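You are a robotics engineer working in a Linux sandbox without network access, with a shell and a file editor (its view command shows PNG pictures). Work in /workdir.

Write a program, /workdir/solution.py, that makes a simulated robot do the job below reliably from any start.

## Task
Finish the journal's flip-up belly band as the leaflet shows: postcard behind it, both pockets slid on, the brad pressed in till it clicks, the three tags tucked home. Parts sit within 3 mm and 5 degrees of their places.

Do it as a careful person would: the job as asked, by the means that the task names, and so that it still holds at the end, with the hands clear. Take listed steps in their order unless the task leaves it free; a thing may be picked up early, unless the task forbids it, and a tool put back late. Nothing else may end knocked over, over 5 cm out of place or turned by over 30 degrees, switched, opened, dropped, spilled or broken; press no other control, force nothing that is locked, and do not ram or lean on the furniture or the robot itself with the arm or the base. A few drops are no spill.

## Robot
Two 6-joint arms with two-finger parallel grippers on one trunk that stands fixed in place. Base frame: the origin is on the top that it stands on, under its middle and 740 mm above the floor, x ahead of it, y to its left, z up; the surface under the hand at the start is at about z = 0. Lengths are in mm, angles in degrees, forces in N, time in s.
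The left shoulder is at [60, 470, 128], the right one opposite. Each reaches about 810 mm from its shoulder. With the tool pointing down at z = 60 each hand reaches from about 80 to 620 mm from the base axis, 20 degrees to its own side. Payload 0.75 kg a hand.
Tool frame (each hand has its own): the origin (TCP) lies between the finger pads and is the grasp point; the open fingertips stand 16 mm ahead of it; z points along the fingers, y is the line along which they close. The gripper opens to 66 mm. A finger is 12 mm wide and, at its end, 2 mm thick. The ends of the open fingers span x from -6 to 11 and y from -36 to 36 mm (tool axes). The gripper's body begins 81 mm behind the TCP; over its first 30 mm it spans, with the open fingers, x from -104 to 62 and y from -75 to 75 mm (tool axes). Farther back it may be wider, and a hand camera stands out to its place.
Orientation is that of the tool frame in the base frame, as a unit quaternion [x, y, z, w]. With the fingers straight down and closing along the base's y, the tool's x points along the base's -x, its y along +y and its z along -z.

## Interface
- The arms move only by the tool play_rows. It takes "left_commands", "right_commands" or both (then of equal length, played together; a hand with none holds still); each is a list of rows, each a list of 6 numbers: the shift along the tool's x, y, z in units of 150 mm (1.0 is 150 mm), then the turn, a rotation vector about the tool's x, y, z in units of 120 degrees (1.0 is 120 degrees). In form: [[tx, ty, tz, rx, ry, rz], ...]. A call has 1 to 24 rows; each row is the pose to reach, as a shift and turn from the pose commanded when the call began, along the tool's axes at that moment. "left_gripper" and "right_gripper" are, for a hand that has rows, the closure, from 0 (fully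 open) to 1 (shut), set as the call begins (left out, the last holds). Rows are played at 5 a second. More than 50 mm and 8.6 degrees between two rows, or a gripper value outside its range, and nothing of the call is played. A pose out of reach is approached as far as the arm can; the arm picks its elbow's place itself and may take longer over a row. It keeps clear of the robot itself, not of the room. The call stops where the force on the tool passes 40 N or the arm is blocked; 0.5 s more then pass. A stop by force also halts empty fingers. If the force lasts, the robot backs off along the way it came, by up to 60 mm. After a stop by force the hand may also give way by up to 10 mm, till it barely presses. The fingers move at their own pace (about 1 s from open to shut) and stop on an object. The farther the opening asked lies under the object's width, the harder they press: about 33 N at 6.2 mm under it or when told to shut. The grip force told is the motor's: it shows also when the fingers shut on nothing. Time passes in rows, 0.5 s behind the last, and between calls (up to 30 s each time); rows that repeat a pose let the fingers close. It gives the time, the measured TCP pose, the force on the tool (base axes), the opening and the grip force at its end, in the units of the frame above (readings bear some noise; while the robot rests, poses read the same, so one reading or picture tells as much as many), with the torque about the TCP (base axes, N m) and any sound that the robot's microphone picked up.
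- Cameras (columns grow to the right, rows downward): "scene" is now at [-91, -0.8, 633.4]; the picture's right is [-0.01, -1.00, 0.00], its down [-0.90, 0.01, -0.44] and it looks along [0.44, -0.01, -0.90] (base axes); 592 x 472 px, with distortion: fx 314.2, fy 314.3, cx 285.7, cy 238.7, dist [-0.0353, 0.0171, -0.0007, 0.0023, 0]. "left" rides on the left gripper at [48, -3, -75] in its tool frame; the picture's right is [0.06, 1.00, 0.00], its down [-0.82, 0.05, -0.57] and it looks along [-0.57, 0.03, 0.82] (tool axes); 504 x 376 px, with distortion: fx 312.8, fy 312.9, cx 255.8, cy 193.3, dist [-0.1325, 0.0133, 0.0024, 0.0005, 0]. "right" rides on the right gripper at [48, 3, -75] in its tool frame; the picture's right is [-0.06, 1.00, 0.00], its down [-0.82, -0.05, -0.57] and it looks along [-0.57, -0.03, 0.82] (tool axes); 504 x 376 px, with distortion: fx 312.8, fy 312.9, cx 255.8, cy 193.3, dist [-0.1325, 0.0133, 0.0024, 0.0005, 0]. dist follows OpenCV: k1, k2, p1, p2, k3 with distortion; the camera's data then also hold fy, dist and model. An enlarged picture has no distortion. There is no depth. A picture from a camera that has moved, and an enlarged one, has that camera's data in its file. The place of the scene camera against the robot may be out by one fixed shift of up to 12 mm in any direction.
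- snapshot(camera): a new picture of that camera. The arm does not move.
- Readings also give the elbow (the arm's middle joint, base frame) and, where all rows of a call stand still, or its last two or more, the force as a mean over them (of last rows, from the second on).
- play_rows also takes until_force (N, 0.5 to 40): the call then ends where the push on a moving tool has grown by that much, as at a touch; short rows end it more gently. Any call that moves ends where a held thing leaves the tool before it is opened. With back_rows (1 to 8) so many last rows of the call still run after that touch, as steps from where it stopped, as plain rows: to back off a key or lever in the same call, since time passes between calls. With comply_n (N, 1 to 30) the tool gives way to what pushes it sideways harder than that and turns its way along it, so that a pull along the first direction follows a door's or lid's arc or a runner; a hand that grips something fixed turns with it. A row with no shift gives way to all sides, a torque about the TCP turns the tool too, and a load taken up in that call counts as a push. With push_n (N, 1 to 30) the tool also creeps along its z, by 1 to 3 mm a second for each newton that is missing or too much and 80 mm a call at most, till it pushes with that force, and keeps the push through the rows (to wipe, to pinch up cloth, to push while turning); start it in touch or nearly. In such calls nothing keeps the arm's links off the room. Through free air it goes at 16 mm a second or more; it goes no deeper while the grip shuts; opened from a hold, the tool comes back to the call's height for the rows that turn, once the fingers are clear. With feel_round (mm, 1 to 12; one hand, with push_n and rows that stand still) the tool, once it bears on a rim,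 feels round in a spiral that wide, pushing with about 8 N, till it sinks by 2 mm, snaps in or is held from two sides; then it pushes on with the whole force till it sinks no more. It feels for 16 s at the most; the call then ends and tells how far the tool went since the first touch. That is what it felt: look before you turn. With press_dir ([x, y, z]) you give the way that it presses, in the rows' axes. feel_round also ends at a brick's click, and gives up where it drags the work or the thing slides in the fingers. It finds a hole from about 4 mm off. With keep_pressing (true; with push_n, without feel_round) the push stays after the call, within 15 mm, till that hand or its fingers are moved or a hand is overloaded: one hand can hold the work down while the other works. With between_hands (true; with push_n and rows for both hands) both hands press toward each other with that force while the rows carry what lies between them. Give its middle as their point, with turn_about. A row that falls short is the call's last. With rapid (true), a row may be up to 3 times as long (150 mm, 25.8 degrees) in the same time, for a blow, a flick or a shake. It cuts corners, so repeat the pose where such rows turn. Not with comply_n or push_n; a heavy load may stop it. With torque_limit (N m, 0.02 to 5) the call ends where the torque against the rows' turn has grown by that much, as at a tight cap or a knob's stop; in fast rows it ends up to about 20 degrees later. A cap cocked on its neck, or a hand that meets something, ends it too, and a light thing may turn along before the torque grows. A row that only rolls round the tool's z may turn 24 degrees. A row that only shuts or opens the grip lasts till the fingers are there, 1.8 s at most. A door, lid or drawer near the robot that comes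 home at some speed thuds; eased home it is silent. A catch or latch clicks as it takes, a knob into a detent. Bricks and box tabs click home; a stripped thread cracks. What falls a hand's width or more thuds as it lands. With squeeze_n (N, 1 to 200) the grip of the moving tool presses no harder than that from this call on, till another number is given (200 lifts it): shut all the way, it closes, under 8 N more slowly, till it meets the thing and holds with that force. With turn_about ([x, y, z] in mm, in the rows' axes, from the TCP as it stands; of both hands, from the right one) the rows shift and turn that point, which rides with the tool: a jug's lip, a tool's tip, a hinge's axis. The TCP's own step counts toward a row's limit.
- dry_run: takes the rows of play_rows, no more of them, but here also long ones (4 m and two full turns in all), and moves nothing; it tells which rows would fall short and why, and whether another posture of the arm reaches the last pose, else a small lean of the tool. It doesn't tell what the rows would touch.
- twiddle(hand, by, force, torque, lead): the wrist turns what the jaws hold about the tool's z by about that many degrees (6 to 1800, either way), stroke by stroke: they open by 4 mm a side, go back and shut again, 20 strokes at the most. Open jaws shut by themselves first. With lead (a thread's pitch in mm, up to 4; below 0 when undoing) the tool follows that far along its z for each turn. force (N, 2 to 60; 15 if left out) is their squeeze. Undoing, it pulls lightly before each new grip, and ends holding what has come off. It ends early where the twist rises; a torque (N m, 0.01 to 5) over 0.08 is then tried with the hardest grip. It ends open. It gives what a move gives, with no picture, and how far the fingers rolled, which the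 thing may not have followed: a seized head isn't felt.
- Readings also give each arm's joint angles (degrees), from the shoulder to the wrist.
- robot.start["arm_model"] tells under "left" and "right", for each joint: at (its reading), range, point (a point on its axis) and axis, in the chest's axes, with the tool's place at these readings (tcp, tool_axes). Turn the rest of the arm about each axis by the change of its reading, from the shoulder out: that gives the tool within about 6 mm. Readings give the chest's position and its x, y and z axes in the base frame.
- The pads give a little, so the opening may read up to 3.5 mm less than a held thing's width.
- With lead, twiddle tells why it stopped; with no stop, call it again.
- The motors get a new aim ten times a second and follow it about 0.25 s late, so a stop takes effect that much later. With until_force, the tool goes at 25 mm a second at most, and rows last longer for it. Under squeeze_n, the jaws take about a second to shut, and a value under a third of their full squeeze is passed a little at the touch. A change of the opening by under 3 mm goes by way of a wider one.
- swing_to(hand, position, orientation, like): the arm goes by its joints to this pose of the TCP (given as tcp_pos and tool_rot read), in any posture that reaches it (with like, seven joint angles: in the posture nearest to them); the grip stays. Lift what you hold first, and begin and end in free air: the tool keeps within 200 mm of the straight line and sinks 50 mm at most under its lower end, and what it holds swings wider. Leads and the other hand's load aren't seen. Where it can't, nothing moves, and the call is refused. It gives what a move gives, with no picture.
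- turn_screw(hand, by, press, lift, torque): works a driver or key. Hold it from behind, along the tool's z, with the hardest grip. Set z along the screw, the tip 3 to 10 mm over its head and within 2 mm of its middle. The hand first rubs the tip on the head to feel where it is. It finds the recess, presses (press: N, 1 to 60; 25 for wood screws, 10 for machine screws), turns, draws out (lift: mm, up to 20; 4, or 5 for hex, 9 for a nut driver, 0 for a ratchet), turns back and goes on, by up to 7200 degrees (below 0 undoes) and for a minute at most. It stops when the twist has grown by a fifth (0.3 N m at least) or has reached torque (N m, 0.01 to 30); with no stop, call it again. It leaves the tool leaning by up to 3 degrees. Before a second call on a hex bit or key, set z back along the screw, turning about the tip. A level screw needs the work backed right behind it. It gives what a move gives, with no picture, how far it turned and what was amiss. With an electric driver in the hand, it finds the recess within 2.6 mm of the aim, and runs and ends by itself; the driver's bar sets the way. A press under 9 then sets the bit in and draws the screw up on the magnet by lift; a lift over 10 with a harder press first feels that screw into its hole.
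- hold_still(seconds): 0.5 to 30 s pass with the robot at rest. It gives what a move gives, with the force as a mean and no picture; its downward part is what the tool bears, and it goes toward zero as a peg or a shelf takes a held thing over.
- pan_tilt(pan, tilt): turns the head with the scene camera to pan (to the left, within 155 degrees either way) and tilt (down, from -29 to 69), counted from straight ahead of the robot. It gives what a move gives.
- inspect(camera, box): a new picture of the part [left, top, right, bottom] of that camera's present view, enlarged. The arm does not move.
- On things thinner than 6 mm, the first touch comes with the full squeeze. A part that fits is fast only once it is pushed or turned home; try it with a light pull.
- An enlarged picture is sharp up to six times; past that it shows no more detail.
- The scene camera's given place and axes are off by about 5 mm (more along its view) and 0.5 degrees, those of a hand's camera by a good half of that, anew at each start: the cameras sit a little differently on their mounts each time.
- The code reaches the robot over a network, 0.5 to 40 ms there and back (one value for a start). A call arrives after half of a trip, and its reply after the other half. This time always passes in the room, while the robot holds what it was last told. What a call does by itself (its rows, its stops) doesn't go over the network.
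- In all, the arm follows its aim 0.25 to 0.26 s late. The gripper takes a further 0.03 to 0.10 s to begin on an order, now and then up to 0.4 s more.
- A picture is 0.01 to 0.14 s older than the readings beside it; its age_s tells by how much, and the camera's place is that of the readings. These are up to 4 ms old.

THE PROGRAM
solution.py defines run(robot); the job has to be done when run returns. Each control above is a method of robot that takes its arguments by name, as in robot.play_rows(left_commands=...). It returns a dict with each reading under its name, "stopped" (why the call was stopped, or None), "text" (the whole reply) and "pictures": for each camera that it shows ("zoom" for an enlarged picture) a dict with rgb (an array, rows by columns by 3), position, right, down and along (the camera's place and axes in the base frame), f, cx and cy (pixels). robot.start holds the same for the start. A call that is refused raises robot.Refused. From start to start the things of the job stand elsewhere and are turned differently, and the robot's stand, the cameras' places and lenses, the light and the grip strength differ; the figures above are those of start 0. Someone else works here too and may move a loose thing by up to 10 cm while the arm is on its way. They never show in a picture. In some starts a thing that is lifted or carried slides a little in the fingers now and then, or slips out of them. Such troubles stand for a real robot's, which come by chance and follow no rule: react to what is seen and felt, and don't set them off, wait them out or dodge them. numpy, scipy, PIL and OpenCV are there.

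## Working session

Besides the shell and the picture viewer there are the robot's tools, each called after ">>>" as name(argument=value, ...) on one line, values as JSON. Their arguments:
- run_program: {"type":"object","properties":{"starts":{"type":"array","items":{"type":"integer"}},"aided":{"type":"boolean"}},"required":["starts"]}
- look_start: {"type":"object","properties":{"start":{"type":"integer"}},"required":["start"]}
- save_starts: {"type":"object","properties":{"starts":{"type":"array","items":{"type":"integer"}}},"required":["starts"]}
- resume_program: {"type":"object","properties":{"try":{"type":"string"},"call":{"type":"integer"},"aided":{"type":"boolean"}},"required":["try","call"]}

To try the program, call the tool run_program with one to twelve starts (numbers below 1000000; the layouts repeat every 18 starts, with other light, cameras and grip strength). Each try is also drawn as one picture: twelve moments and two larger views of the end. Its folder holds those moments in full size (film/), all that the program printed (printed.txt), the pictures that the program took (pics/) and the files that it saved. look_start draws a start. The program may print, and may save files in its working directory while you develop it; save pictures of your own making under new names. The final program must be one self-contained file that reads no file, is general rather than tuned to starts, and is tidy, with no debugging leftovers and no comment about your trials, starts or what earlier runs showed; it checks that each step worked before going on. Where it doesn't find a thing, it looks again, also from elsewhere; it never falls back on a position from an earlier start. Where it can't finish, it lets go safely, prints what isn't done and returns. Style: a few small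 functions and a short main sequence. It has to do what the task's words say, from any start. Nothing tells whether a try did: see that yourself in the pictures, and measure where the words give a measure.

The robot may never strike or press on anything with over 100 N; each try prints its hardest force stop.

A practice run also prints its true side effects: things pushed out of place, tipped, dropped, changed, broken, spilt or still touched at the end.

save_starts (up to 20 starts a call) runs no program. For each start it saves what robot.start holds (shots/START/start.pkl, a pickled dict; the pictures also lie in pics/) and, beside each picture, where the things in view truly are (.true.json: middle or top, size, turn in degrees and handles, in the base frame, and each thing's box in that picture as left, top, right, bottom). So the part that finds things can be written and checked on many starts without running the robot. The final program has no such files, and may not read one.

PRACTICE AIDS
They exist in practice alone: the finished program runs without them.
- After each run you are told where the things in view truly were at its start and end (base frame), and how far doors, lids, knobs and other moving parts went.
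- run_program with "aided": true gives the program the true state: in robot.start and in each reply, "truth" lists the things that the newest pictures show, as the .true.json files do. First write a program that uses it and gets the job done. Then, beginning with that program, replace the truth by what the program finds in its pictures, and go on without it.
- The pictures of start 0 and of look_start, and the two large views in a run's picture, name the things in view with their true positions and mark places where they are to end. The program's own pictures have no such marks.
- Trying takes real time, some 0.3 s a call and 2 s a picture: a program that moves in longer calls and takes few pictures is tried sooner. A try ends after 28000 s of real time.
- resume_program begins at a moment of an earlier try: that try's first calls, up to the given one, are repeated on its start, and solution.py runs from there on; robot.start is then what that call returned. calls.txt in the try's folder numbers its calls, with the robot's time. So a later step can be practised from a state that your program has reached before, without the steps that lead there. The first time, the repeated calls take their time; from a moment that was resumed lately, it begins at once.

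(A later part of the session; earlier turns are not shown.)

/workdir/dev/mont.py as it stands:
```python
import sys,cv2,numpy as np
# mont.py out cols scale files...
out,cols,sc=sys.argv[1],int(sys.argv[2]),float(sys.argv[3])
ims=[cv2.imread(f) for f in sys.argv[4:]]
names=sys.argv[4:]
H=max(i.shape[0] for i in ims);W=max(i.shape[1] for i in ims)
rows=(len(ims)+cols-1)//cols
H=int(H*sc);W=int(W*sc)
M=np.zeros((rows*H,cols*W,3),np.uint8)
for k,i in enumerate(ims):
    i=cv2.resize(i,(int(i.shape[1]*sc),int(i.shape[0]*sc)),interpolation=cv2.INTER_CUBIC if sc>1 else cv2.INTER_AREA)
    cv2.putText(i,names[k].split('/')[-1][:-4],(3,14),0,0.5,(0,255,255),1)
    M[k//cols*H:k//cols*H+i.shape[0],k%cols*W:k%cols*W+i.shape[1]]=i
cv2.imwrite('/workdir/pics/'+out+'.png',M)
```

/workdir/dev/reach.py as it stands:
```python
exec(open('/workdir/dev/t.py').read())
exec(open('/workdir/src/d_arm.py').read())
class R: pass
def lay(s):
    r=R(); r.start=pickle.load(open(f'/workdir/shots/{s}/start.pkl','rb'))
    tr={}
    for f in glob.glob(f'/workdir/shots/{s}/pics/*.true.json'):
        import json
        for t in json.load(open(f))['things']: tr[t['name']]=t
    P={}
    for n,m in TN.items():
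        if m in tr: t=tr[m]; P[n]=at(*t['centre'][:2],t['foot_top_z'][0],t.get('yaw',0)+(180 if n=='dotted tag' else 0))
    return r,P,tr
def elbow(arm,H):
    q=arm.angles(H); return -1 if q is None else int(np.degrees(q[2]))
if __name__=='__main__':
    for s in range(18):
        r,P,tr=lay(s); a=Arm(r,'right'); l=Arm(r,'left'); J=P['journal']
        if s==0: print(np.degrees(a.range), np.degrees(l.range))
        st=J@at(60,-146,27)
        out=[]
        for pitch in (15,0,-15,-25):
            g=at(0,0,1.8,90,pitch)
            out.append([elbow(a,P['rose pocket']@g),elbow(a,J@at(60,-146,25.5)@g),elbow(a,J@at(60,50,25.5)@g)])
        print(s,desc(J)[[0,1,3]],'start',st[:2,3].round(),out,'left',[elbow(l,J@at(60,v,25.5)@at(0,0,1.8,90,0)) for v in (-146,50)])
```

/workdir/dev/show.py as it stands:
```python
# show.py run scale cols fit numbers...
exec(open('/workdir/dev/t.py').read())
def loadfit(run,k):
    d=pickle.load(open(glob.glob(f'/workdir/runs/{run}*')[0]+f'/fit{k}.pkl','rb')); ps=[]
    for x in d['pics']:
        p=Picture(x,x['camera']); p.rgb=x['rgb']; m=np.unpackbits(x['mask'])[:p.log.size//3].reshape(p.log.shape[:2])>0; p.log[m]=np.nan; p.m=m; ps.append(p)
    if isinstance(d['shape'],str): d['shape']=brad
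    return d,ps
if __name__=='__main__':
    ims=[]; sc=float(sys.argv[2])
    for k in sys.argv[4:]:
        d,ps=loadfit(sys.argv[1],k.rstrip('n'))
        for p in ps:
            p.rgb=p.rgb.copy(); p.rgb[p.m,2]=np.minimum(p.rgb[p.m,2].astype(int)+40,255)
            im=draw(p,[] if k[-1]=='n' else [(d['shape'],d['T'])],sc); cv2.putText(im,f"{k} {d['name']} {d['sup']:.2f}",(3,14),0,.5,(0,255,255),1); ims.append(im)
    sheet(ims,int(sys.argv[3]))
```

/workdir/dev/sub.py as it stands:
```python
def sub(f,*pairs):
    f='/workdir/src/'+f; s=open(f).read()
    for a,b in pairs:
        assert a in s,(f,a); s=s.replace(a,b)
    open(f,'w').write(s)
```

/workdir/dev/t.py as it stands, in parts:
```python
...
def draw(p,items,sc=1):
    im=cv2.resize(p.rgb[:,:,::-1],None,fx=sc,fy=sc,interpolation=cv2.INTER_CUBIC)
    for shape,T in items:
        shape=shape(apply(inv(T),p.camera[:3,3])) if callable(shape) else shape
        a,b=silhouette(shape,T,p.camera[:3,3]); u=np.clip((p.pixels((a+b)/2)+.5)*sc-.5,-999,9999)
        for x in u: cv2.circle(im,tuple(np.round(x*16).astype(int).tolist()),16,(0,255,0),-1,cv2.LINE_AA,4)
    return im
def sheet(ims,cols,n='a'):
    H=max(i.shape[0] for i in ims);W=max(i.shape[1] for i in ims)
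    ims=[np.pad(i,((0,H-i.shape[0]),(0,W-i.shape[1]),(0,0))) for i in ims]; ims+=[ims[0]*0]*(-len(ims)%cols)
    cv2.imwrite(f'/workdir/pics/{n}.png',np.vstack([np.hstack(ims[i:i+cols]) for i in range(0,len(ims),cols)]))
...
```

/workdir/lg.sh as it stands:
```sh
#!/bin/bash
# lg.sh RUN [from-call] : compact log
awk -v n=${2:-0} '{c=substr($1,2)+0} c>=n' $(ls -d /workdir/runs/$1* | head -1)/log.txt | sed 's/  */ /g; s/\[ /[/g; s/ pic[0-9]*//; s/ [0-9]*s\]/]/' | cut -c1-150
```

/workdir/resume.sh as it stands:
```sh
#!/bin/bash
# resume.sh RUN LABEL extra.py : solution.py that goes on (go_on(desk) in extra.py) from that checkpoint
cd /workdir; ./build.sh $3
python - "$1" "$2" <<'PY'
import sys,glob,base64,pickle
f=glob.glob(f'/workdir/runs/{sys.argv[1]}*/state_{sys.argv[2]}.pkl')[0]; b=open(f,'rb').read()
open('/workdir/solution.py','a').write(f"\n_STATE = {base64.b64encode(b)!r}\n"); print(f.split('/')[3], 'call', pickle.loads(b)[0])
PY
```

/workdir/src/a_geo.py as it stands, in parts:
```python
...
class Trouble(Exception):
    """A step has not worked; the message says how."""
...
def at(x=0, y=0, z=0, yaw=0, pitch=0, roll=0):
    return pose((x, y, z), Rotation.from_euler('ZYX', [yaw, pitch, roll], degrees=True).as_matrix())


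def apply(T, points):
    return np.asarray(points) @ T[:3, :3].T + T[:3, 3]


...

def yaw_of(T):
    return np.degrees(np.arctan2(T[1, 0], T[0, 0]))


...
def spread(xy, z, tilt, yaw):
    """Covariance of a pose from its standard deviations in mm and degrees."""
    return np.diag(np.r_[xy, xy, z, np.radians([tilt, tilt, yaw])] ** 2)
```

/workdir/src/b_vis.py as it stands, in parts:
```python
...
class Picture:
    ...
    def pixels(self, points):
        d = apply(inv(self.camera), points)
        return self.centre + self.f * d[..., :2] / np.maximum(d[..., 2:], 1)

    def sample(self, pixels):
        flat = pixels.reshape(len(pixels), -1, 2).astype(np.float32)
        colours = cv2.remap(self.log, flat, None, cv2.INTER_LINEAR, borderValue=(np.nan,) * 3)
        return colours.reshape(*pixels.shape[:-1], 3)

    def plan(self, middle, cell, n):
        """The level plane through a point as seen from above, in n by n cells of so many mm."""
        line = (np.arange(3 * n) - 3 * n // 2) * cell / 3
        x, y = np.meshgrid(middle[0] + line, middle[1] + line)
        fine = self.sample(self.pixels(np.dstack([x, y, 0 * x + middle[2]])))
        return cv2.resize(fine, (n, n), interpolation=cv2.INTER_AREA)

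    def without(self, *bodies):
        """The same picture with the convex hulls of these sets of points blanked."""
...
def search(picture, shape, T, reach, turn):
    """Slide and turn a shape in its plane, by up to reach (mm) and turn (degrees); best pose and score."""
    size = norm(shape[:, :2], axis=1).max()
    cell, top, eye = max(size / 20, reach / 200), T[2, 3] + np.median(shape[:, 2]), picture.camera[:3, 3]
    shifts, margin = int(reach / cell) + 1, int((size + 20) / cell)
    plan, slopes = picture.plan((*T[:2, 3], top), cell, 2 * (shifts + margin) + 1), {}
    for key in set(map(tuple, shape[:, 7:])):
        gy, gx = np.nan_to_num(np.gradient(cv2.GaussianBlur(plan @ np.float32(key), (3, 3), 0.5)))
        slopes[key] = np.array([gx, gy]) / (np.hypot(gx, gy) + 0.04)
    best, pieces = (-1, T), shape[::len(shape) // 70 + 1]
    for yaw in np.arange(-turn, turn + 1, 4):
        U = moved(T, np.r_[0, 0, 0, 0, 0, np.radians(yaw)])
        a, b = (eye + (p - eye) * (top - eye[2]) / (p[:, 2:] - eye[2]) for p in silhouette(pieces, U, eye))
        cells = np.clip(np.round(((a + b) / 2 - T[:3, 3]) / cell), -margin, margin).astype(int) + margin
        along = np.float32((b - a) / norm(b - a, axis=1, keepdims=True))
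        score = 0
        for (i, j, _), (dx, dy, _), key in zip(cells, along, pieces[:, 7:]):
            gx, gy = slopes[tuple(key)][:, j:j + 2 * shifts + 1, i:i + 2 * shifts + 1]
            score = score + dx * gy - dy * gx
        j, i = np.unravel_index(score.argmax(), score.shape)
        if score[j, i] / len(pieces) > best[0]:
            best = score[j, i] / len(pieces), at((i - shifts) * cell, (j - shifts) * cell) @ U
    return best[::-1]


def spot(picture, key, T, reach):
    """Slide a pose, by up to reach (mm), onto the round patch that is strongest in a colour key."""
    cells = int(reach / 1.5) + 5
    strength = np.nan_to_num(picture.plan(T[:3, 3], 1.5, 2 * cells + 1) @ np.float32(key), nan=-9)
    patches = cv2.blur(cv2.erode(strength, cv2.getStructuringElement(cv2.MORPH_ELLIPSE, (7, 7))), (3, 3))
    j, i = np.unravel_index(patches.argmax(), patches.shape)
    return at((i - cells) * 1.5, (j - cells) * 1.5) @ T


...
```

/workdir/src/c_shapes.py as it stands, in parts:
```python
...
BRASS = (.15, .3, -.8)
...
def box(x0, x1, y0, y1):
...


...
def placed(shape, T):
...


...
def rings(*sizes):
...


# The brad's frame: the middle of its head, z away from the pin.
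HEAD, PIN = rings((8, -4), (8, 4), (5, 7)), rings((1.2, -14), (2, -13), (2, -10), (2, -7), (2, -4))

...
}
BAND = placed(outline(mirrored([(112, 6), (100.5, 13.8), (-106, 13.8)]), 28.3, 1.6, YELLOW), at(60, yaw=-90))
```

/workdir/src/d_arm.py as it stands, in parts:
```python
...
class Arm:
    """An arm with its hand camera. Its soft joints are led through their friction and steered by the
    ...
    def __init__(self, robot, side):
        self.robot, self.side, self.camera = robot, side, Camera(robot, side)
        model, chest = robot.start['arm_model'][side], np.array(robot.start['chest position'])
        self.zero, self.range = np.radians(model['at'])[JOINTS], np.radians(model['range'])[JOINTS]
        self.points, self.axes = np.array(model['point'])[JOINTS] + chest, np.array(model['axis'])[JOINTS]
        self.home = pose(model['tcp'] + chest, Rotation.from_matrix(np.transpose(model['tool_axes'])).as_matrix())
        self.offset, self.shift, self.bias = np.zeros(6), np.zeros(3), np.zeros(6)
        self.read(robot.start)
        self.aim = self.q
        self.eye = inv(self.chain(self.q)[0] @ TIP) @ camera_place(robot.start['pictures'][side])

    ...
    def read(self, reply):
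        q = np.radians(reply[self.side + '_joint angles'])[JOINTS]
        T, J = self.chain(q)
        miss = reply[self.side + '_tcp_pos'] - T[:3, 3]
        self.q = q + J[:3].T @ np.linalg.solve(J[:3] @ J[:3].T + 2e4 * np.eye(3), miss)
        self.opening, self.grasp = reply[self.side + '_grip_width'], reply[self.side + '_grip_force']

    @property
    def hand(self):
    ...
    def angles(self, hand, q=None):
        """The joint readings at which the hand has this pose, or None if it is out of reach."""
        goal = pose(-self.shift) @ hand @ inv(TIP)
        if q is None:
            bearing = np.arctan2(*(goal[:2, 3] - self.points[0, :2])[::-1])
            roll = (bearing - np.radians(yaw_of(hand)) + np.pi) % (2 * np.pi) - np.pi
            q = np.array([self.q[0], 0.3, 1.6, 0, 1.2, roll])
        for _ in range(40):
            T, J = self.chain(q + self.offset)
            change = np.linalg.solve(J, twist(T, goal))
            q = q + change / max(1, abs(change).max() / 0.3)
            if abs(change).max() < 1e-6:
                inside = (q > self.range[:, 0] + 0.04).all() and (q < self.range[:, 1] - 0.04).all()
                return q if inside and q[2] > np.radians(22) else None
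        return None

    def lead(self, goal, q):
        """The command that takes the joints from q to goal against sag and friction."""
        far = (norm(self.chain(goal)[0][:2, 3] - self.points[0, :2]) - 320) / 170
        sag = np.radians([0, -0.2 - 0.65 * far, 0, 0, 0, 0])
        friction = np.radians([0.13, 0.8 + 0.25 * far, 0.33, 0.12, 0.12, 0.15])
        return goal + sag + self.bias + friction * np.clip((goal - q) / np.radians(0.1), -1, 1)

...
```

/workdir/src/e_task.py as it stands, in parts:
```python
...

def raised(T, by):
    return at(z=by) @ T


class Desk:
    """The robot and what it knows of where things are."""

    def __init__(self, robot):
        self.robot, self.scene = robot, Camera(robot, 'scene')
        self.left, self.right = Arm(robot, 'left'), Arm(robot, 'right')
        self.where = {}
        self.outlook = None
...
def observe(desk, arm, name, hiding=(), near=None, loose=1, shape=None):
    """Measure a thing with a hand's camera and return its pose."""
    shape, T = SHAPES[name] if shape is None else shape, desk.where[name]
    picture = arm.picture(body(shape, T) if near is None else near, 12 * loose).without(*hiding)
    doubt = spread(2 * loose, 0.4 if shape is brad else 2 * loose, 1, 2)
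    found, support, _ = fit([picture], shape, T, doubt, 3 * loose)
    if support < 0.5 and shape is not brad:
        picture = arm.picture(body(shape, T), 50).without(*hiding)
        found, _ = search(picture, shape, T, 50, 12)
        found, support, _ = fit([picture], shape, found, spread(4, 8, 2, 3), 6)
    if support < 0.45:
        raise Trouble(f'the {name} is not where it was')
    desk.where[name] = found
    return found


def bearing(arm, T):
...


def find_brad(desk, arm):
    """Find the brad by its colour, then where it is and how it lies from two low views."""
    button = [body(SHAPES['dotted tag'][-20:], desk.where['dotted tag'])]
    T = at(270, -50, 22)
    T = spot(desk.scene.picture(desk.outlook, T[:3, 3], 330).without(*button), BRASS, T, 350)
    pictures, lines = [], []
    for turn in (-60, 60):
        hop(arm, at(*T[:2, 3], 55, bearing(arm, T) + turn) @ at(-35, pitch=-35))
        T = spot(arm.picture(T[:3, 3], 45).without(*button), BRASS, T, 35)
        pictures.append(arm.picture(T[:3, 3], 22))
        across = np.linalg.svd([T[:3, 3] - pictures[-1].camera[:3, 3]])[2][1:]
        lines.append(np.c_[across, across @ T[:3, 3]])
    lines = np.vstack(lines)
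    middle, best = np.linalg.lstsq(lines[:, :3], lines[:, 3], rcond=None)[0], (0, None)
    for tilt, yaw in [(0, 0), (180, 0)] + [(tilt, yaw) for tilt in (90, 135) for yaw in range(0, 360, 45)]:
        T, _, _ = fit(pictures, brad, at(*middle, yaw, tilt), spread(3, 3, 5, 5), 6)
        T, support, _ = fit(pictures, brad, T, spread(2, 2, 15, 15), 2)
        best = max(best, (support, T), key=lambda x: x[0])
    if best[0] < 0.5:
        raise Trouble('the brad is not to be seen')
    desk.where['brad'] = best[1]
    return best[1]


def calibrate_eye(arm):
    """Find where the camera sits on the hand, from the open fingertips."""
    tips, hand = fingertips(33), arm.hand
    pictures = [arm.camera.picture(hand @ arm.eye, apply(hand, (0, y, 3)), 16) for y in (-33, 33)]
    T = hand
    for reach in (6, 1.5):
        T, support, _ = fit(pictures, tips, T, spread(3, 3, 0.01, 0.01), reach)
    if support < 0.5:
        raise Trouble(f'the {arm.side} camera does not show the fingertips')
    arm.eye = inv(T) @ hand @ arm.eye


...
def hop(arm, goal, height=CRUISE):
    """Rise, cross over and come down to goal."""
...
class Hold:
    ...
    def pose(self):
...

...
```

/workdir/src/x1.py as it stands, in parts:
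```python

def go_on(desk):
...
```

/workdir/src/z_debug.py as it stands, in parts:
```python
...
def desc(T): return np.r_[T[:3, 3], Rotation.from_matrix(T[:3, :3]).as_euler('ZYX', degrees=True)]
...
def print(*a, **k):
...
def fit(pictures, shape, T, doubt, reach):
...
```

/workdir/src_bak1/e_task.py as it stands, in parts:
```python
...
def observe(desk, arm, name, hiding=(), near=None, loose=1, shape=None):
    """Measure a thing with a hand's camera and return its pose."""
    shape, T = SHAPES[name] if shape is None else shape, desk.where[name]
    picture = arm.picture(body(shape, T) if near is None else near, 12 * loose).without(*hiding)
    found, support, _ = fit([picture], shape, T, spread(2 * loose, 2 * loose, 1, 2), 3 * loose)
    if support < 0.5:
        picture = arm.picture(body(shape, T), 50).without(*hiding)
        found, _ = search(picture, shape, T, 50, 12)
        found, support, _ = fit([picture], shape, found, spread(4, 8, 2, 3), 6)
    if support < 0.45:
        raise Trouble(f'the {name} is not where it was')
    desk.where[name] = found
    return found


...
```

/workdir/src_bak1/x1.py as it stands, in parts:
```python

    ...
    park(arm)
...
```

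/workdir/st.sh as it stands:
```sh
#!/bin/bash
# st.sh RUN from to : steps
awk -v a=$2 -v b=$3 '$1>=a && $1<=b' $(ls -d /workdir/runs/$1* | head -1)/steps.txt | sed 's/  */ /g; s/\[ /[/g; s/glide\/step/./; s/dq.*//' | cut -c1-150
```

View /workdir/pics/a.png

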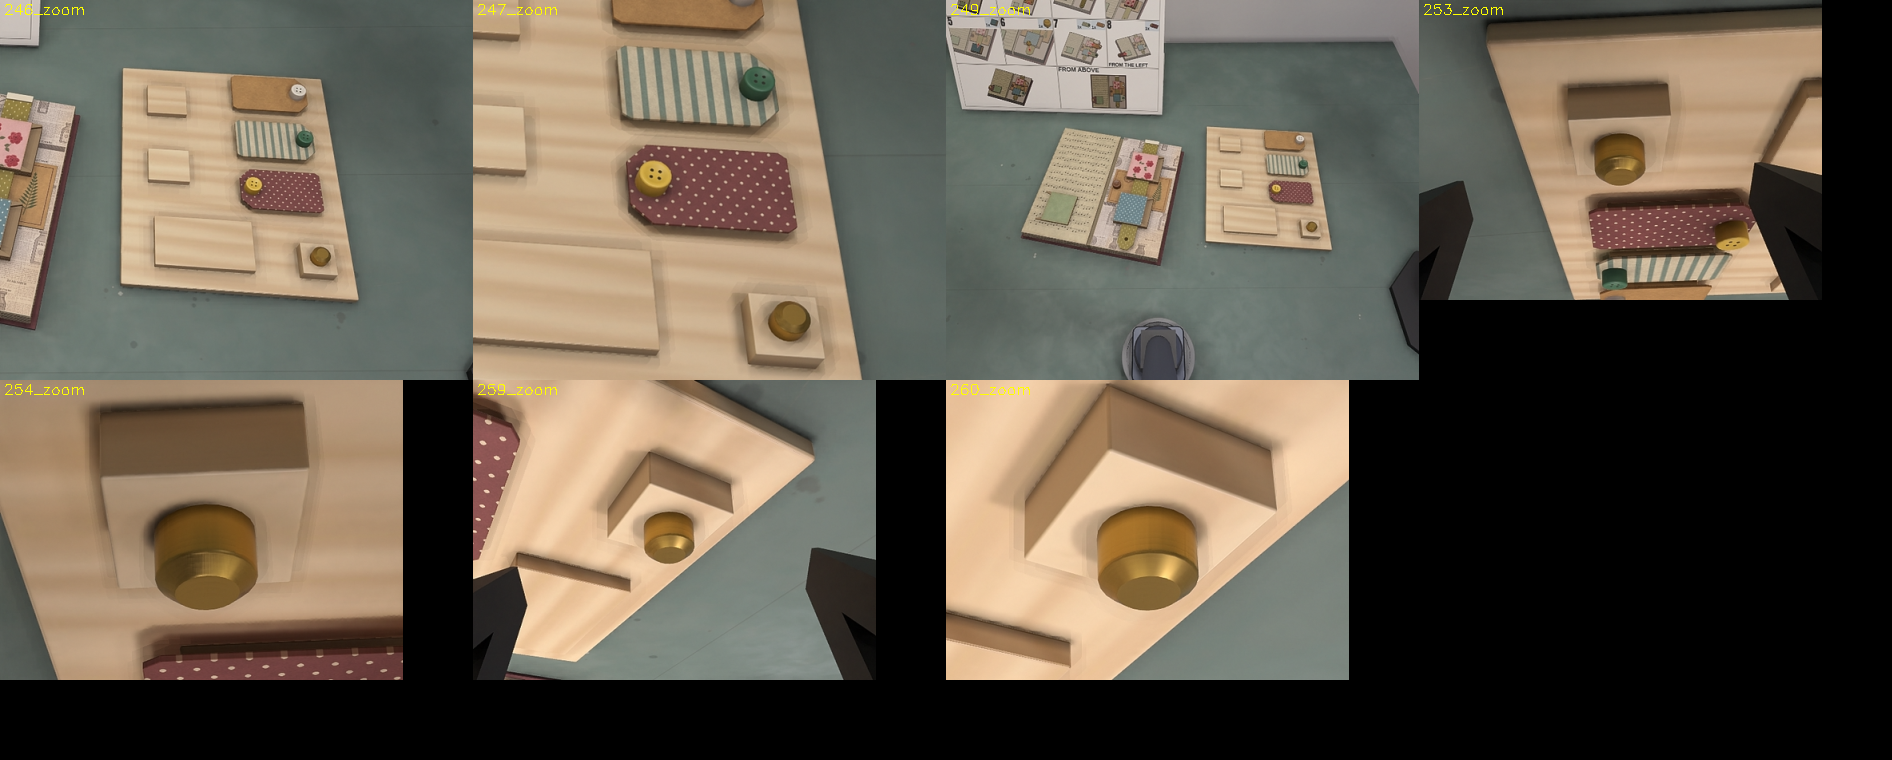

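```bash
cd /workdir; cat > dev/b3.py <<'E'
__name__='x'
exec(open('/workdir/dev/show.py').read())
d,ps=loadfit('030',1); ims=[draw(p,[(brad,d['T'])],1) for p in ps]
for p in ps:
    for tilt in (0,180):
        T=at(*d['T'][:3,3],0,tilt)
        T,s,_=fit([p],brad,T,spread(3,3,1,1),5); T,s,_=fit([p],brad,T,spread(3,3,3,3),1); print(tilt,desc(T),s)
        if tilt==0: ims.append(draw(p,[(brad,T)],1))
sheet(ims,4)
E
python dev/b3.py
```

```text
0 [ 196.06 -261.19   22.     -1.29    2.25    0.85] 0.8051949480007039
180 [ 196.19 -261.2    22.29  179.01    3.74  179.33] 0.7758360225915302
0 [ 191.55 -260.69   20.71   -0.61   -1.66   -1.66] 0.8254639482891355
180 [ 191.46 -260.52   20.95  179.69   -0.74  176.32] 0.8019457940196603
```

View /workdir/pics/a.png

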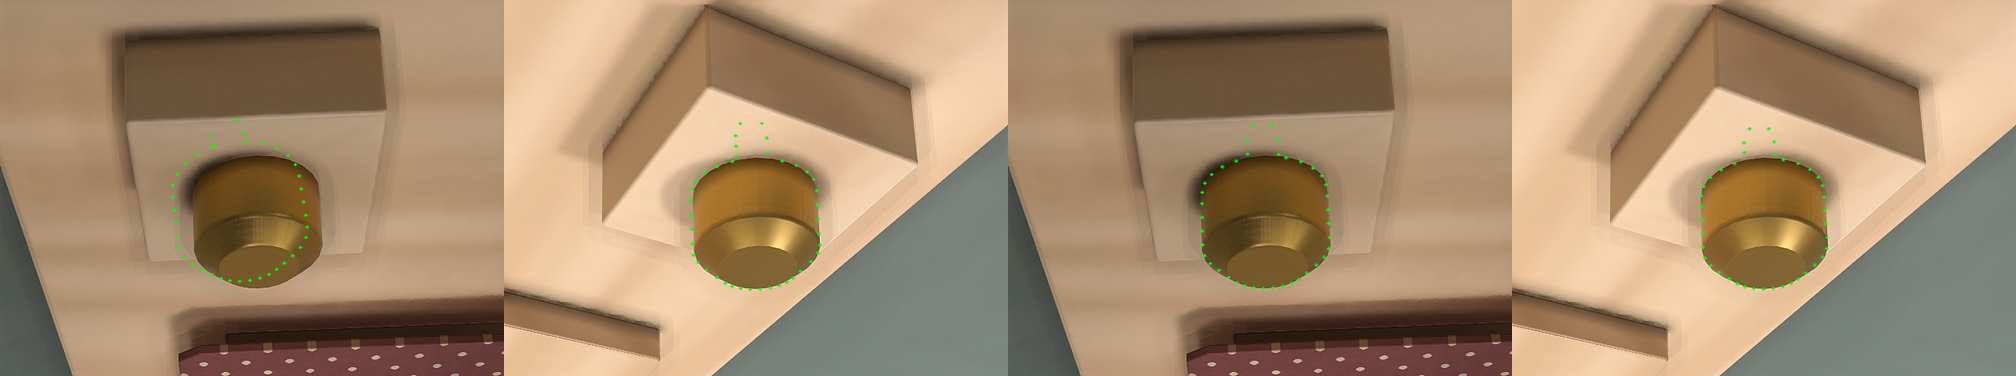

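```bash
cd /workdir; python - <<'E'
exec(open('dev/sub.py').read())
s=open('src/e_task.py').read(); a=s.index('    pictures, lines = [], []'); b=s.index('def calibrate_eye')
s=s[:a]+'''    views, best = [], (0.5, None)
    for turn in (-60, 60):
        hop(arm, at(*T[:2, 3], 55, bearing(arm, T) + turn) @ at(-35, pitch=-35))
        T = spot(arm.picture(T[:3, 3], 45).without(*button), BRASS, T, 35)
        views.append((arm.picture(T[:3, 3], 22), T[:3, 3]))
    for tilt, yaw in [(0, 0), (180, 0)] + [(tilt, yaw) for tilt in (90, 135) for yaw in range(0, 360, 45)]:
        pictures = []
        for picture, middle in views:
            T, _, _ = fit([picture], brad, at(*middle, yaw, tilt), spread(8, 8, 8, 8), 6)
            pictures.append(copy.copy(picture))
            pictures[-1].camera = pose(-T[:3, 3]) @ picture.camera
        turned, support, _ = fit(pictures, brad, at(yaw=yaw, pitch=tilt), spread(2, 2, 15, 15), 2)
        best = max(best, (support + 0.08 * (tilt == 0), pose(T[:3, 3]) @ turned), key=lambda x: x[0])
    if best[1] is None:
        raise Trouble('the brad is not to be seen')
    desk.where['brad'] = best[1]
    return best[1]


'''+s[b:]
s=s.replace("doubt = spread(2 * loose, 0.4 if shape is brad else 2 * loose, 1, 2)\n    found, support, _ = fit([picture], shape, T, doubt, 3 * loose)","found, support, _ = fit([picture], shape, T, spread(2 * loose, 2 * loose, 1, 2), 3 * loose)")
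open('src/e_task.py','w').write(s)
E
./resume.sh 027 slide_blue x1.py
```

```text
027_start0 call 214
```

>>> resume_program(try="027_start0", call=214, aided=true)

```text
start 0: the program ran to its end; ended at 329 s after 81 calls; force stops 0; side effects: none; picture: runs/031_start0/film.png
truly, at the start (base frame, mm): open journal middle [281.0, 88.0, 14.0], turned -102.0 degrees; fern postcard middle [219.0, -160.0, 20.0], turned -95.0 degrees; rose pocket middle [383.0, -143.0, 20.0], turned -95.0 degrees; blue pocket middle [303.0, -136.0, 20.0], turned -95.0 degrees; kraft button tag middle [388.0, -249.0, 20.0], turned -95.0 degrees; striped button tag middle [330.0, -244.0, 20.0], turned -95.0 degrees; dotted button tag middle [273.0, -239.0, 20.0], turned -95.0 degrees; brass brad middle [200.0, -258.0, 20.0], turned -95.0 degrees; belly band middle [382.0, 5.0, 132.0], turned to 97.0 degrees (shut 0.0, open 150.0); belly band leaflet middle [571.0, 194.0, 133.0], turned -93.0 degrees; ephemera board middle [298.0, -196.0, 10.0], turned -95.0 degrees
truly, at the end (base frame, mm): open journal middle [282.0, 89.0, 14.0], turned -102.0 degrees; fern postcard middle [273.0, 29.0, 27.0], turned -102.0 degrees; rose pocket middle [317.0, 20.0, 29.0], turned -102.0 degrees; blue pocket middle [230.0, 39.0, 29.0], turned -102.0 degrees; kraft button tag middle [384.0, -251.0, 20.0], turned -94.0 degrees; striped button tag middle [327.0, -247.0, 20.0], turned -94.0 degrees; brass brad middle [177.0, 50.0, 29.0], turned -95.0 degrees; belly band middle [269.0, 31.0, 28.0], turned to -0.0 degrees (shut 0.0, open 150.0); ephemera board middle [294.0, -199.0, 10.0], turned -94.0 degrees; pink toddler t-shirt middle [338.0, 555.0, 23.0]; belly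 band leaflet middle [571.0, 194.0, 133.0], turned -93.0 degrees
truly, parts that move: belly band turns from 0 (shut) to 150 (open) degrees: 97 at the start, -0 to 97 on the way, -0 at the end
```

```bash
cd /workdir; ./lg.sh 031; ./st.sh 031 230 300 | cut -c1-120; python dev/mont.py a 5 0.75 runs/031*/p{0,5,11,18,99}.png
```

```text
[216] fit0 survey dotted tag sup 0.94 at [268.6 -242.8 14.2 85.6 -0.4 0.8] d [0.7 -1. -0.8 0.5 0.8 1.6]
[227] fit1 find_brad sup 0.87 at [-0. 0. 0.1 -2.9 0.7 0.9] d [-0. 0. 0.1 1. 0.7 -2.9]
[232] fit2 observe brad sup 1.00 at [195.2 -261.3 22. 33.4 0. 0.1] d [3.6 -0.5 1.1 0.1 0.1 0.3]
[234] fit3 observe brad sup 1.00 at [195.1 -261. 21.9 33.6 -0.1 0.2] d [-0. 0.2 -0.1 0.1 -0.1 0.1]
[253] true kraft button tag [384.0, -251.0, 20.0] -94.0 0 [15.0, 26.0]
[253] true striped button tag [327.0, -247.0, 20.0] -94.0 0 [15.0, 26.0]
[253] true dotted button tag [269.0, -243.0, 20.0] -94.0 0 [15.0, 26.0]
[253] true brass brad [196.0, -262.0, 35.0] -95.0 1 [24.0, 45.0]
[253] true ephemera board [294.0, -199.0, 10.0] -94.0 0 [0.0, 20.0]
[253] fit4 check brad sup 0.95 at [191.8 -264.6 36.5 33.3 1.4 0.4] d [0.4 0.8 -0.3 0. 0.5 -0.1]
[257] true brass brad [173.0, 45.0, 47.0] -95.0 1 [36.0, 58.0]
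[257] fit5 check brad sup 0.72 at [169. 42.9 50.2 33.4 0.8 -0.8] d [-0.1 -0. 0.2 -0.4 -0.4 0. ]
[258] fit6 observe journal sup 0.83 at [276.6 87.2 0.6 -101.8 0.1 -0.1] d [0.6 0.8 0.1 -0.4 0. 0.1]
[268] true brass brad [175.0, 49.0, 43.0] -95.0 0 [32.0, 53.0]
[268] fit7 check brad sup 0.89 at [171.2 46.8 46.5 33.4 -0. 0.5] d [-0.2 -0.2 0.2 0.5 0. 0.2]
[269] fit8 observe journal sup 0.83 at [276.6 87.4 0.7 -101.7 0.2 -0.1] d [-0. 0.2 0.1 0.1 0.1 0. ]
[279] true brass brad [176.0, 50.0, 42.0] -95.0 1 [31.0, 52.0]
[279] CHECKPOINT above
[280] press 9 [-0.56 0.09 9.02 0.13 0.12 -0.04]
[281] press 7 [0.48 0.4 7.82 0.23 -0.06 0.08]
[282] press 5 [0.6 0.39 4.4 0.17 0.02 -0.01]
[283] true brass brad [177.0, 50.0, 34.0] -95.0 1 [24.0, 45.0]
[284] press 3 [0.88 0.58 4.7 0.08 -0.32 -0.08]
[285] press 1 [0.21 0.16 1.94 0.07 -0.3 0.04]
[286] NOTE {'heard': 'snap'}
[286] press -1 [1.05 -0.2 -1.07 0.08 -0.22 -0.15]
[287] true brass brad [178.0, 50.0, 29.0] -95.0 1 [18.0, 39.0]
[287] true belly band [269.0, 31.0, 28.0] -0.0
[288] press -3 [1.09 -0.14 -1.09 -0.02 -0.29 -0.16]
[289] press -5 [1.05 -0.03 -1.16 0.16 -0.48 -0.02]
[290] press -8 [1. -0.02 -1.18 0.09 -0.43 0.04]
[291] true brass brad [178.0, 50.0, 29.0] -95.0 0 [18.0, 39.0]
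[295] true open journal [282.0, 89.0, 14.0] -102.0 0 [0.0, 28.0]
[295] true fern postcard [273.0, 29.0, 27.0] -102.0 0 [22.0, 33.0]
[295] true blue pocket [230.0, 39.0, 29.0] -102.0 0 [24.0, 34.0]
[295] true brass brad [177.0, 50.0, 29.0] -95.0 0 [18.0, 39.0]
[295] end
230 r hop/move at [191.7 -262.1 71.4 32.8 -25.2 0.1] w 65.4 g 0 F [-0.8 0.6 3. ]
231 r pick/grip at [191.6 -262.3 71.2 32.8 -25.2 0.1] w 65.4 g 0 F [-0.5 -0.3 1.9]
233 r pick/move at [195.7 -262.8 37.8 33.3 -25.1 0.1] w 65.4 g 0 F [-0.1 0. 2.5]
235 r pick/grip at [196.1 -263.4 36.9 32.9 -25.1 0.1] w 29.6 g 0 F [-0.7 -0.4 2.1]
236 r . at [196.5 -263.4 34.9 32.9 -25.2 0. ] w 29.6 g 0 F [0. 1.7 1.8] err [0.9 -1.2 1.3] 
237 r . at [195.8 -262.2 30. 33. -25.1 0.1] w 29.6 g 0 F [0.1 0.1 2.8] err [0.7 -1.1 -0.3] 
238 r . at [195.5 -261.7 26.7 33.2 -25.2 0.1] w 29.6 g 0 F [0.4 1.2 2.3] err [0.1 -0.1 0. ] 
239 r . at [196.2 -261.6 24.2 33.4 -25.1 0.1] w 29.6 g 0 F [-0.1 -0.3 2.3] err [1.1 -0.6 0.8] 
240 r . at [196. -261.8 23.7 33.3 -25.1 0.1] w 29.6 g 0 F [-0.4 0.3 1.6] err [0.9 -0.8 0.3] 
241 r . at [196.1 -260.2 22.7 33.4 -25.4 0.2] w 29.6 g 0 F [-0.7 -3.3 8.8] err [1. 0.9 1.3] 
242 r . at [196.1 -260. 22.6 33.4 -25.6 0.3] w 29.6 g 0 F [-1.3 -2.9 13.3] err [1. 1. 1.3] 
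243 r . at [196.1 -260. 22.5 33.4 -25.5 0.3] w 29.6 g 0 F [-1.2 -2.2 13.7] err [1. 1. 1.1] 
244 r . at [196.1 -260. 22.6 33.3 -25.5 0.4] w 29.6 g 0 F [-0.7 -3.8 12.9] err [1. 1.1 1.2] 
245 r . at [196.1 -259.8 22.6 33.5 -25.7 0.3] w 29.6 g 0 F [-1.2 -4.7 16.3] err [0.9 1.2 1.2] 
246 r . at [196.3 -259.9 22.5 33.4 -25.5 0.4] w 29.6 g 0 F [-3.2 -3.7 15.9] err [1.1 1.1 1.1] 
247 r . at [196. -259.8 22.5 33.4 -25.4 0.5] w 29.6 g 0 F [-1.1 -2.3 15.4] err [0.9 1.2 1.1] 
248 r . at [196.1 -259.8 22.6 33.4 -25.5 0.4] w 29.6 g 0 F [1.7 -0.2 12.4] err [1. 1.2 1.2] 
249 r . at [195.9 -259.8 22.5 33.9 -25.3 0.3] w 30.0 g 0 F [3.4 -0.6 12.6] err [0.8 1.2 1.1] 
250 r pick/grip at [195.6 -260. 22.5 33.8 -25.2 0.3] w 14.4 g 34 F [0.9 -1.1 16.1]
251 r pick/grip at [195.6 -259.8 22.5 33.8 -25.2 0.4] w 14.4 g 33 F [0.2 -1.1 17. ]
252 r pick/move at [192.2 -264.2 37.4 33.7 -24.2 0.1] w 14.4 g 33 F [0.6 -0.9 -3.7]
254 r hop/move at [186.5 -267.8 69.6 34.1 -23.3 -0.2] w 14.4 g 34 F [0.4 1.1 -3.1]
255 r hop/move at [168.1 43.5 66.8 34.4 -24.4 -0.4] w 14.4 g 33 F [0.2 -6. -0.4]
256 r hop/move at [169.5 43.4 50.9 34.1 -24.7 -0.6] w 14.4 g 33 F [0.6 1.4 2.7]
259 r . at [169.7 42.2 42.8 34.3 -24.1 -0.7] w 14.4 g 33 F [-2. -1.6 5.6] err [-1.5 -3.5 -6.4] 
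260 r . at [170.1 45.8 43.8 34.1 -24.7 0.2] w 14.4 g 33 F [-0.3 1.8 -1.1] err [-2.8 -2.2 -3.8] 
261 r . at [170.2 45.9 44.2 34. -24.8 0.3] w 14.4 g 33 F [0.8 1.1 -1.8] err [-2.7 -2. -3.3] 
262 r . at [170.7 46.4 45.2 33.6 -24.9 0.3] w 14.4 g 33 F [0.2 -1.9 -1.3] err [-2.2 -1.6 -2.4] 
263 r . at [170.9 46.6 45.7 33.5 -25. 0.4] w 14.4 g 33 F [0.1 2.2 -1.7] err [-2. -1.4 -1.9] 
264 r . at [171.2 47.8 46.4 33.4 -25.3 0.7] w 14.4 g 33 F [0.3 1.4 -1.3] err [-1.7 -0.2 -1.1] 
265 r . at [171.4 48.3 46.7 33.5 -25.4 0.7] w 14.4 g 33 F [-0.1 -2.3 -1.5] err [-1.4 0.3 -0.8] 
266 r . at [171.6 48.3 46.9 33.5 -25.4 0.7] w 14.4 g 33 F [-0.5 0.1 -0.1] err [-1.2 0.4 -0.6] 
267 r . at [171.9 47.4 47. 33.4 -25.3 0.5] w 14.4 g 33 F [-1. -0.6 -0.6] err [-1. -0.6 -0.5] 
270 r . at [172.7 46.6 44. 33.8 -25.3 -0.1] w 14.4 g 33 F [-0.2 -3.8 1.3] err [-0.4 -1.6 -1. ] 
271 r . at [172.7 46.8 42.9 33.6 -25.2 -0.1] w 14.4 g 33 F [-0.3 -5.3 -0.1] err [-0.3 -1.5 -2.1] 
272 r . at [173. 47.2 44. 33.5 -25.2 -0.1] w 14.4 g 33 F [-0.9 -0.6 -0.7] err [-0.1 -1. -1. ] 
273 r . at [173.1 49.5 47.5 33.2 -25.4 0.3] w 14.4 g 33 F [-0.4 -0.9 0. ] err [0. 1.3 2.5] 
274 r . at [173.3 47.6 43.8 33.4 -25.5 0.1] w 14.4 g 33 F [0. 3.8 -0.6] err [0.2 -0.6 -1.2] 
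275 r . at [173.8 48.2 45.1 33.2 -25.5 0.2] w 14.4 g 33 F [-0.5 -4.2 -1.3] err [0.8 -0. 0.1] 
276 r . at [172.3 48. 44.6 33.6 -25.2 0.2] w 14.4 g 33 F [-0.1 -0.5 -0.5] err [-0.8 -0.2 -0.4] 
277 r . at [173.3 48.3 46.1 33.2 -25.4 0.1] w 14.4 g 33 F [-0.1 -4.7 -1.3] err [0.2 0.1 1.1] 
278 r . at [172.4 48.2 45.7 33.6 -25.1 0.1] w 14.4 g 33 F [-0.5 2.8 0.2] err [-0.7 0. 0.6] 
280 r nudge/step at [172.6 48. 42.6 33.6 -25.2 0.1] w 14.4 g 33 F [-1.2 0.6 2.5] err [-0.5 -0.3 0. ] 
281 r nudge/step at [173.3 48.8 41.4 33.7 -25.4 0.2] w 14.4 g 33 F [0.8 1.5 3.3] err [0.2 0.6 0.8] 
282 r nudge/step at [173.4 48.9 37.9 33.6 -25.3 0.1] w 14.4 g 32 F [0.9 0.6 1.2] err [0.3 0.6 -0.6] 
284 r nudge/step at [173.5 49.2 38.2 33.6 -25.7 0. ] w 14.4 g 33 F [0. 2. 1.4] err [0.4 1. 1.7] 
285 r nudge/step at [173.2 48.5 35.5 33.5 -25.6 0.2] w 14.4 g 33 F [0.9 1.5 1.6] err [0.1 0.2 0.9] 
286 r nudge/step at [174.1 48.6 32.5 33.6 -25.6 -0. ] w 14.4 g 33 F [0.3 -4.6 2. ] err [1. 0.4 -0.1] 
288 r nudge/step at [174.1 48.7 32.4 33.5 -25.6 -0. ] w 14.4 g 33 F [0.1 0.3 7.1] err [1. 0.5 1.9] 
289 r nudge/step at [174. 48.8 32.4 33.6 -25.8 0.1] w 14.3 g 33 F [-1. -0.4 13.8] err [0.9 0.6 3.8] 
290 r nudge/step at [173.9 48.8 32.4 33.5 -25.8 0.2] w 14.4 g 33 F [-1.3 -1.8 12.9] err [0.8 0.5 6.8] 
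292 r nudge/step at [174. 48.2 32.5 33.5 -25.5 0.1] w 14.4 g 33 F [1.5 1.5 -1.8] err [0.9 -0. -1. ] 
293 r go_on/grip at [173.1 48. 32.6 33.3 -25.3 0.3] w 30.3 g 0 F [0.2 3.9 -1.6]
294 r go_on/move at [171.8 46.8 79.6 33.7 -25. 0.1] w 30.3 g 0 F [0. 0.3 -1.9]
```

View /workdir/pics/a.png

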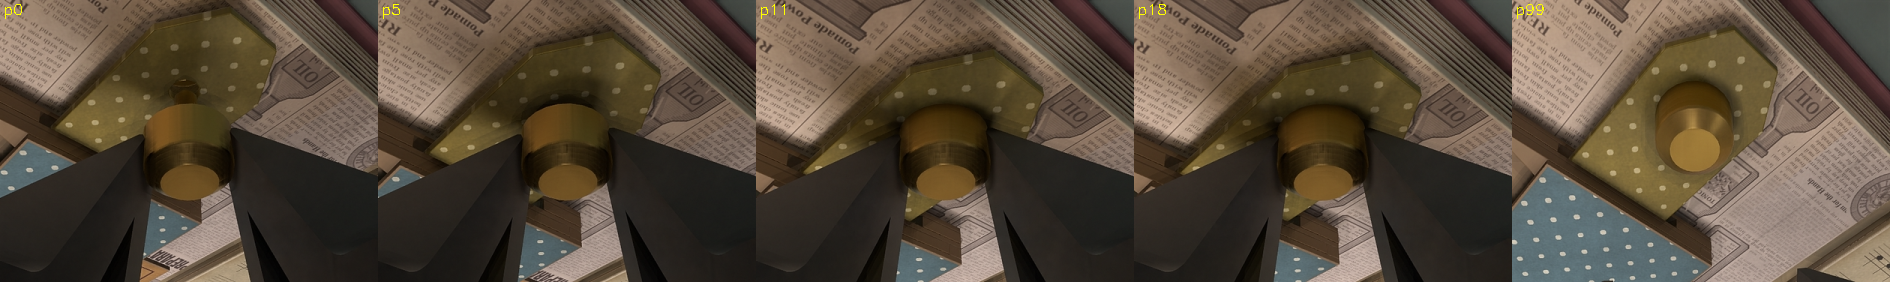

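```bash
cd /workdir; grep -o "^[0-9]* .*bias.*" runs/027_start0/steps.txt | awk '{print $1, $2, $3}' > /tmp/a; grep -o "bias.*" runs/027_start0/steps.txt | sed 's/  */ /g' | paste /tmp/a - | awk 'NR%4==0' | cut -c1-80; grep bias runs/031*/steps.txt | sed 's/ .*bias//; s/  */ /g' | awk 'NR%3==0'
```

```text
19 l glide/step	bias [-0.15 0.28 -0.19 0.1 0.04 -0.24]
43 r glide/step	bias [-0.13 -0.08 0.09 0.28 -0.13 -0.25]
47 r glide/step	bias [ 0.09 0.04 0.02 0.41 -0.24 -0.21]
51 r glide/step	bias [ 0.16 0.09 0.01 0.51 -0.12 -0.25]
55 r glide/step	bias [ 0.09 0.14 0.07 0.87 -0.13 -0.62]
68 r glide/step	bias [-0.03 0.22 0.05 0.84 -0.26 -0.59]
74 r glide/step	bias [-0.04 0.13 -0.07 0.68 -0.21 -0.37]
104 r glide/step	bias [ 0.02 0.11 -0.16 0.44 -0.12 -0.22]
117 r glide/step	bias [ 0.05 0.04 -0.08 0.34 -0.07 -0.1 ]
123 r glide/step	bias [ 0.04 -0.12 0.05 0.61 -0.28 -0.06]
127 r glide/step	bias [ 0.02 -0.18 0.1 0.59 -0.36 -0.12]
148 r glide/step	bias [ 0.06 -0.07 0.08 0.48 -0.26 -0.03]
166 r glide/step	bias [ 0.09 0.1 -0.01 0.3 -0.13 0. ]
170 r glide/step	bias [ 0.14 0.18 -0.05 0.35 -0.16 -0.21]
183 r glide/step	bias [ 0.05 0.19 -0.3 0.48 0.02 -0.2 ]
187 r glide/step	bias [ 0.04 0.09 -0.22 0.53 -0.16 -0.26]
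193 r glide/step	bias [-0. -0.03 -0.18 0.65 -0.18 -0.3 ]
208 r glide/step	bias [-0.03 -0.14 -0.08 0.65 -0.2 -0.25]
238 [ 0.07 0.01 -0.08 0.66 -0.3 -0.26]
241 [ 0.18 0.1 -0.05 0.7 -0.48 -0.26]
244 [ 0.13 0.24 0.03 0.97 -0.43 -0.53]
247 [ 0.11 0.36 0.08 1.25 -0.24 -0.8 ]
259 [ 0.21 0.48 0.19 1.4 -0.05 -0.88]
262 [ 0.21 0.33 -0.08 1.13 -0.07 -0.6 ]
265 [ 0.14 0.27 -0.24 0.85 -0.14 -0.38]
270 [ 0.1 0.27 -0.33 0.58 0. -0.25]
273 [ 0.06 0.3 -0.56 0.66 0.05 -0.27]
276 [ 0.05 0.31 -0.6 0.79 0.09 -0.44]
280 [ 0.03 0.33 -0.46 0.62 -0.07 -0.33]
284 [ 0.03 0.33 -0.46 0.62 -0.07 -0.33]
288 [ 0.03 0.33 -0.46 0.62 -0.07 -0.33]
292 [ 0.03 0.33 -0.46 0.62 -0.07 -0.33]
```

```bash
cd /workdir; python - <<'E'
exec(open('dev/sub.py').read())
sub('a_geo.py',
("""def yaw_of(T):""","""def raised(T, by):
    return at(z=by) @ T


def spun(T, heading):
    \"\"\"A pose spun about its own z axis till its y axis lies square to a heading (degrees).\"\"\"
    x = np.cross(at(yaw=heading)[:3, 1], T[:3, 2])
    return pose(T[:3, 3], np.c_[x / norm(x), np.cross(T[:3, 2], x / norm(x)), T[:3, 2]])


def yaw_of(T):"""))
sub('b_vis.py',
("""    def plan(self, middle, cell, n):
        \"\"\"The level plane through a point as seen from above, in n by n cells of so many mm.\"\"\"
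        line = (np.arange(3 * n) - 3 * n // 2) * cell / 3
        x, y = np.meshgrid(middle[0] + line, middle[1] + line)
        fine = self.sample(self.pixels(np.dstack([x, y, 0 * x + middle[2]])))
""","""    def plan(self, T, cell, n):
        \"\"\"The xy plane of a pose as seen square on, in n by n cells of so many mm.\"\"\"
        x, y = np.meshgrid(*[(np.arange(3 * n) - 3 * n // 2) * cell / 3] * 2)
        fine = self.sample(self.pixels(apply(T, np.dstack([x, y, 0 * x]))))
"""),
("picture.plan((*T[:2, 3], top), cell","picture.plan(at(*T[:2, 3], top), cell"),
("picture.plan(T[:3, 3], 1.5","picture.plan(T, 1.5"),
("return at((i - cells) * 1.5, (j - cells) * 1.5) @ T","return T @ at((i - cells) * 1.5, (j - cells) * 1.5)"),
("Slide a pose, by up to reach (mm), onto","Slide a pose in its plane, by up to reach (mm), onto"))
sub('c_shapes.py',
("rings((8, -4), (8, 4), (5, 7))","rings((7.88, -4), (7.88, 3.9), (4.9, 6.9))"),
("""BAND = placed(""","""LID = np.c_[box(-29, 19, -28, 28), [10] * 4]
BAND = placed("""))
sub('d_arm.py',
("""        self.offset, self.shift, self.bias = np.zeros(6), np.zeros(3), np.zeros(6)
""","""        self.offset, self.shift, self.bias, self.heard = np.zeros(6), np.zeros(3), np.zeros(6), ''
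"""),
("""reply[self.side + '_grip_force']
""","""reply[self.side + '_grip_force']
        self.heard += str(reply.get('heard', ''))
"""),
("""    def lead(self""","""    def reaches(self, *hands):
        \"\"\"Whether the arm takes all these hand poses with ease.\"\"\"
        return all(q is not None and q[2] > np.radians(42) and abs(q[5]) < np.radians(160)
                   for q in map(self.angles, hands))

    def bearing(self, T):
        return np.degrees(np.arctan2(*(T[:2, 3] - self.points[0, :2])[::-1]))

    def lead(self"""),
("""            bearing = np.arctan2(*(goal[:2, 3] - self.points[0, :2])[::-1])
            roll = (bearing - np.radians(yaw_of(hand)) + np.pi) % (2 * np.pi) - np.pi
            q = np.array([self.q[0], 0.3, 1.6, 0, 1.2, roll])
""","""            roll = (self.bearing(goal) - yaw_of(hand) + 180) % 360 - 180
            q = np.radians([self.bearing(goal), 17, 92, 0, 69, roll])
"""))
E
python - <<'E'
__name__='x'
exec(open('/workdir/dev/reach.py').read())
r,P,tr=lay(0); a=Arm(r,'right'); l=Arm(r,'left')
for arm in (a,l):
    print(arm.axes.round(2).tolist(), np.degrees(arm.q).round(), arm.bearing(arm.hand), yaw_of(arm.hand))
E
```

```text
[[0.0, 0.0, 1.0], [-0.6, 0.8, 0.0], [-0.6, 0.8, 0.0], [0.75, 0.56, 0.35], [-0.6, 0.8, 0.0], [-0.01, -0.0, -1.0]] [ 37.  -6.  76.   0. 111.  37.] 37.1996317388046 0.13292242200343493
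[[0.0, 0.0, -1.0], [0.81, 0.59, 0.0], [0.81, 0.59, 0.0], [-0.56, 0.78, -0.28], [0.81, 0.59, 0.0], [0.01, -0.01, 1.0]] [ 54.  30.  44.  -0. 107.  54.] -54.393735163893766 -0.11215396506386165
```

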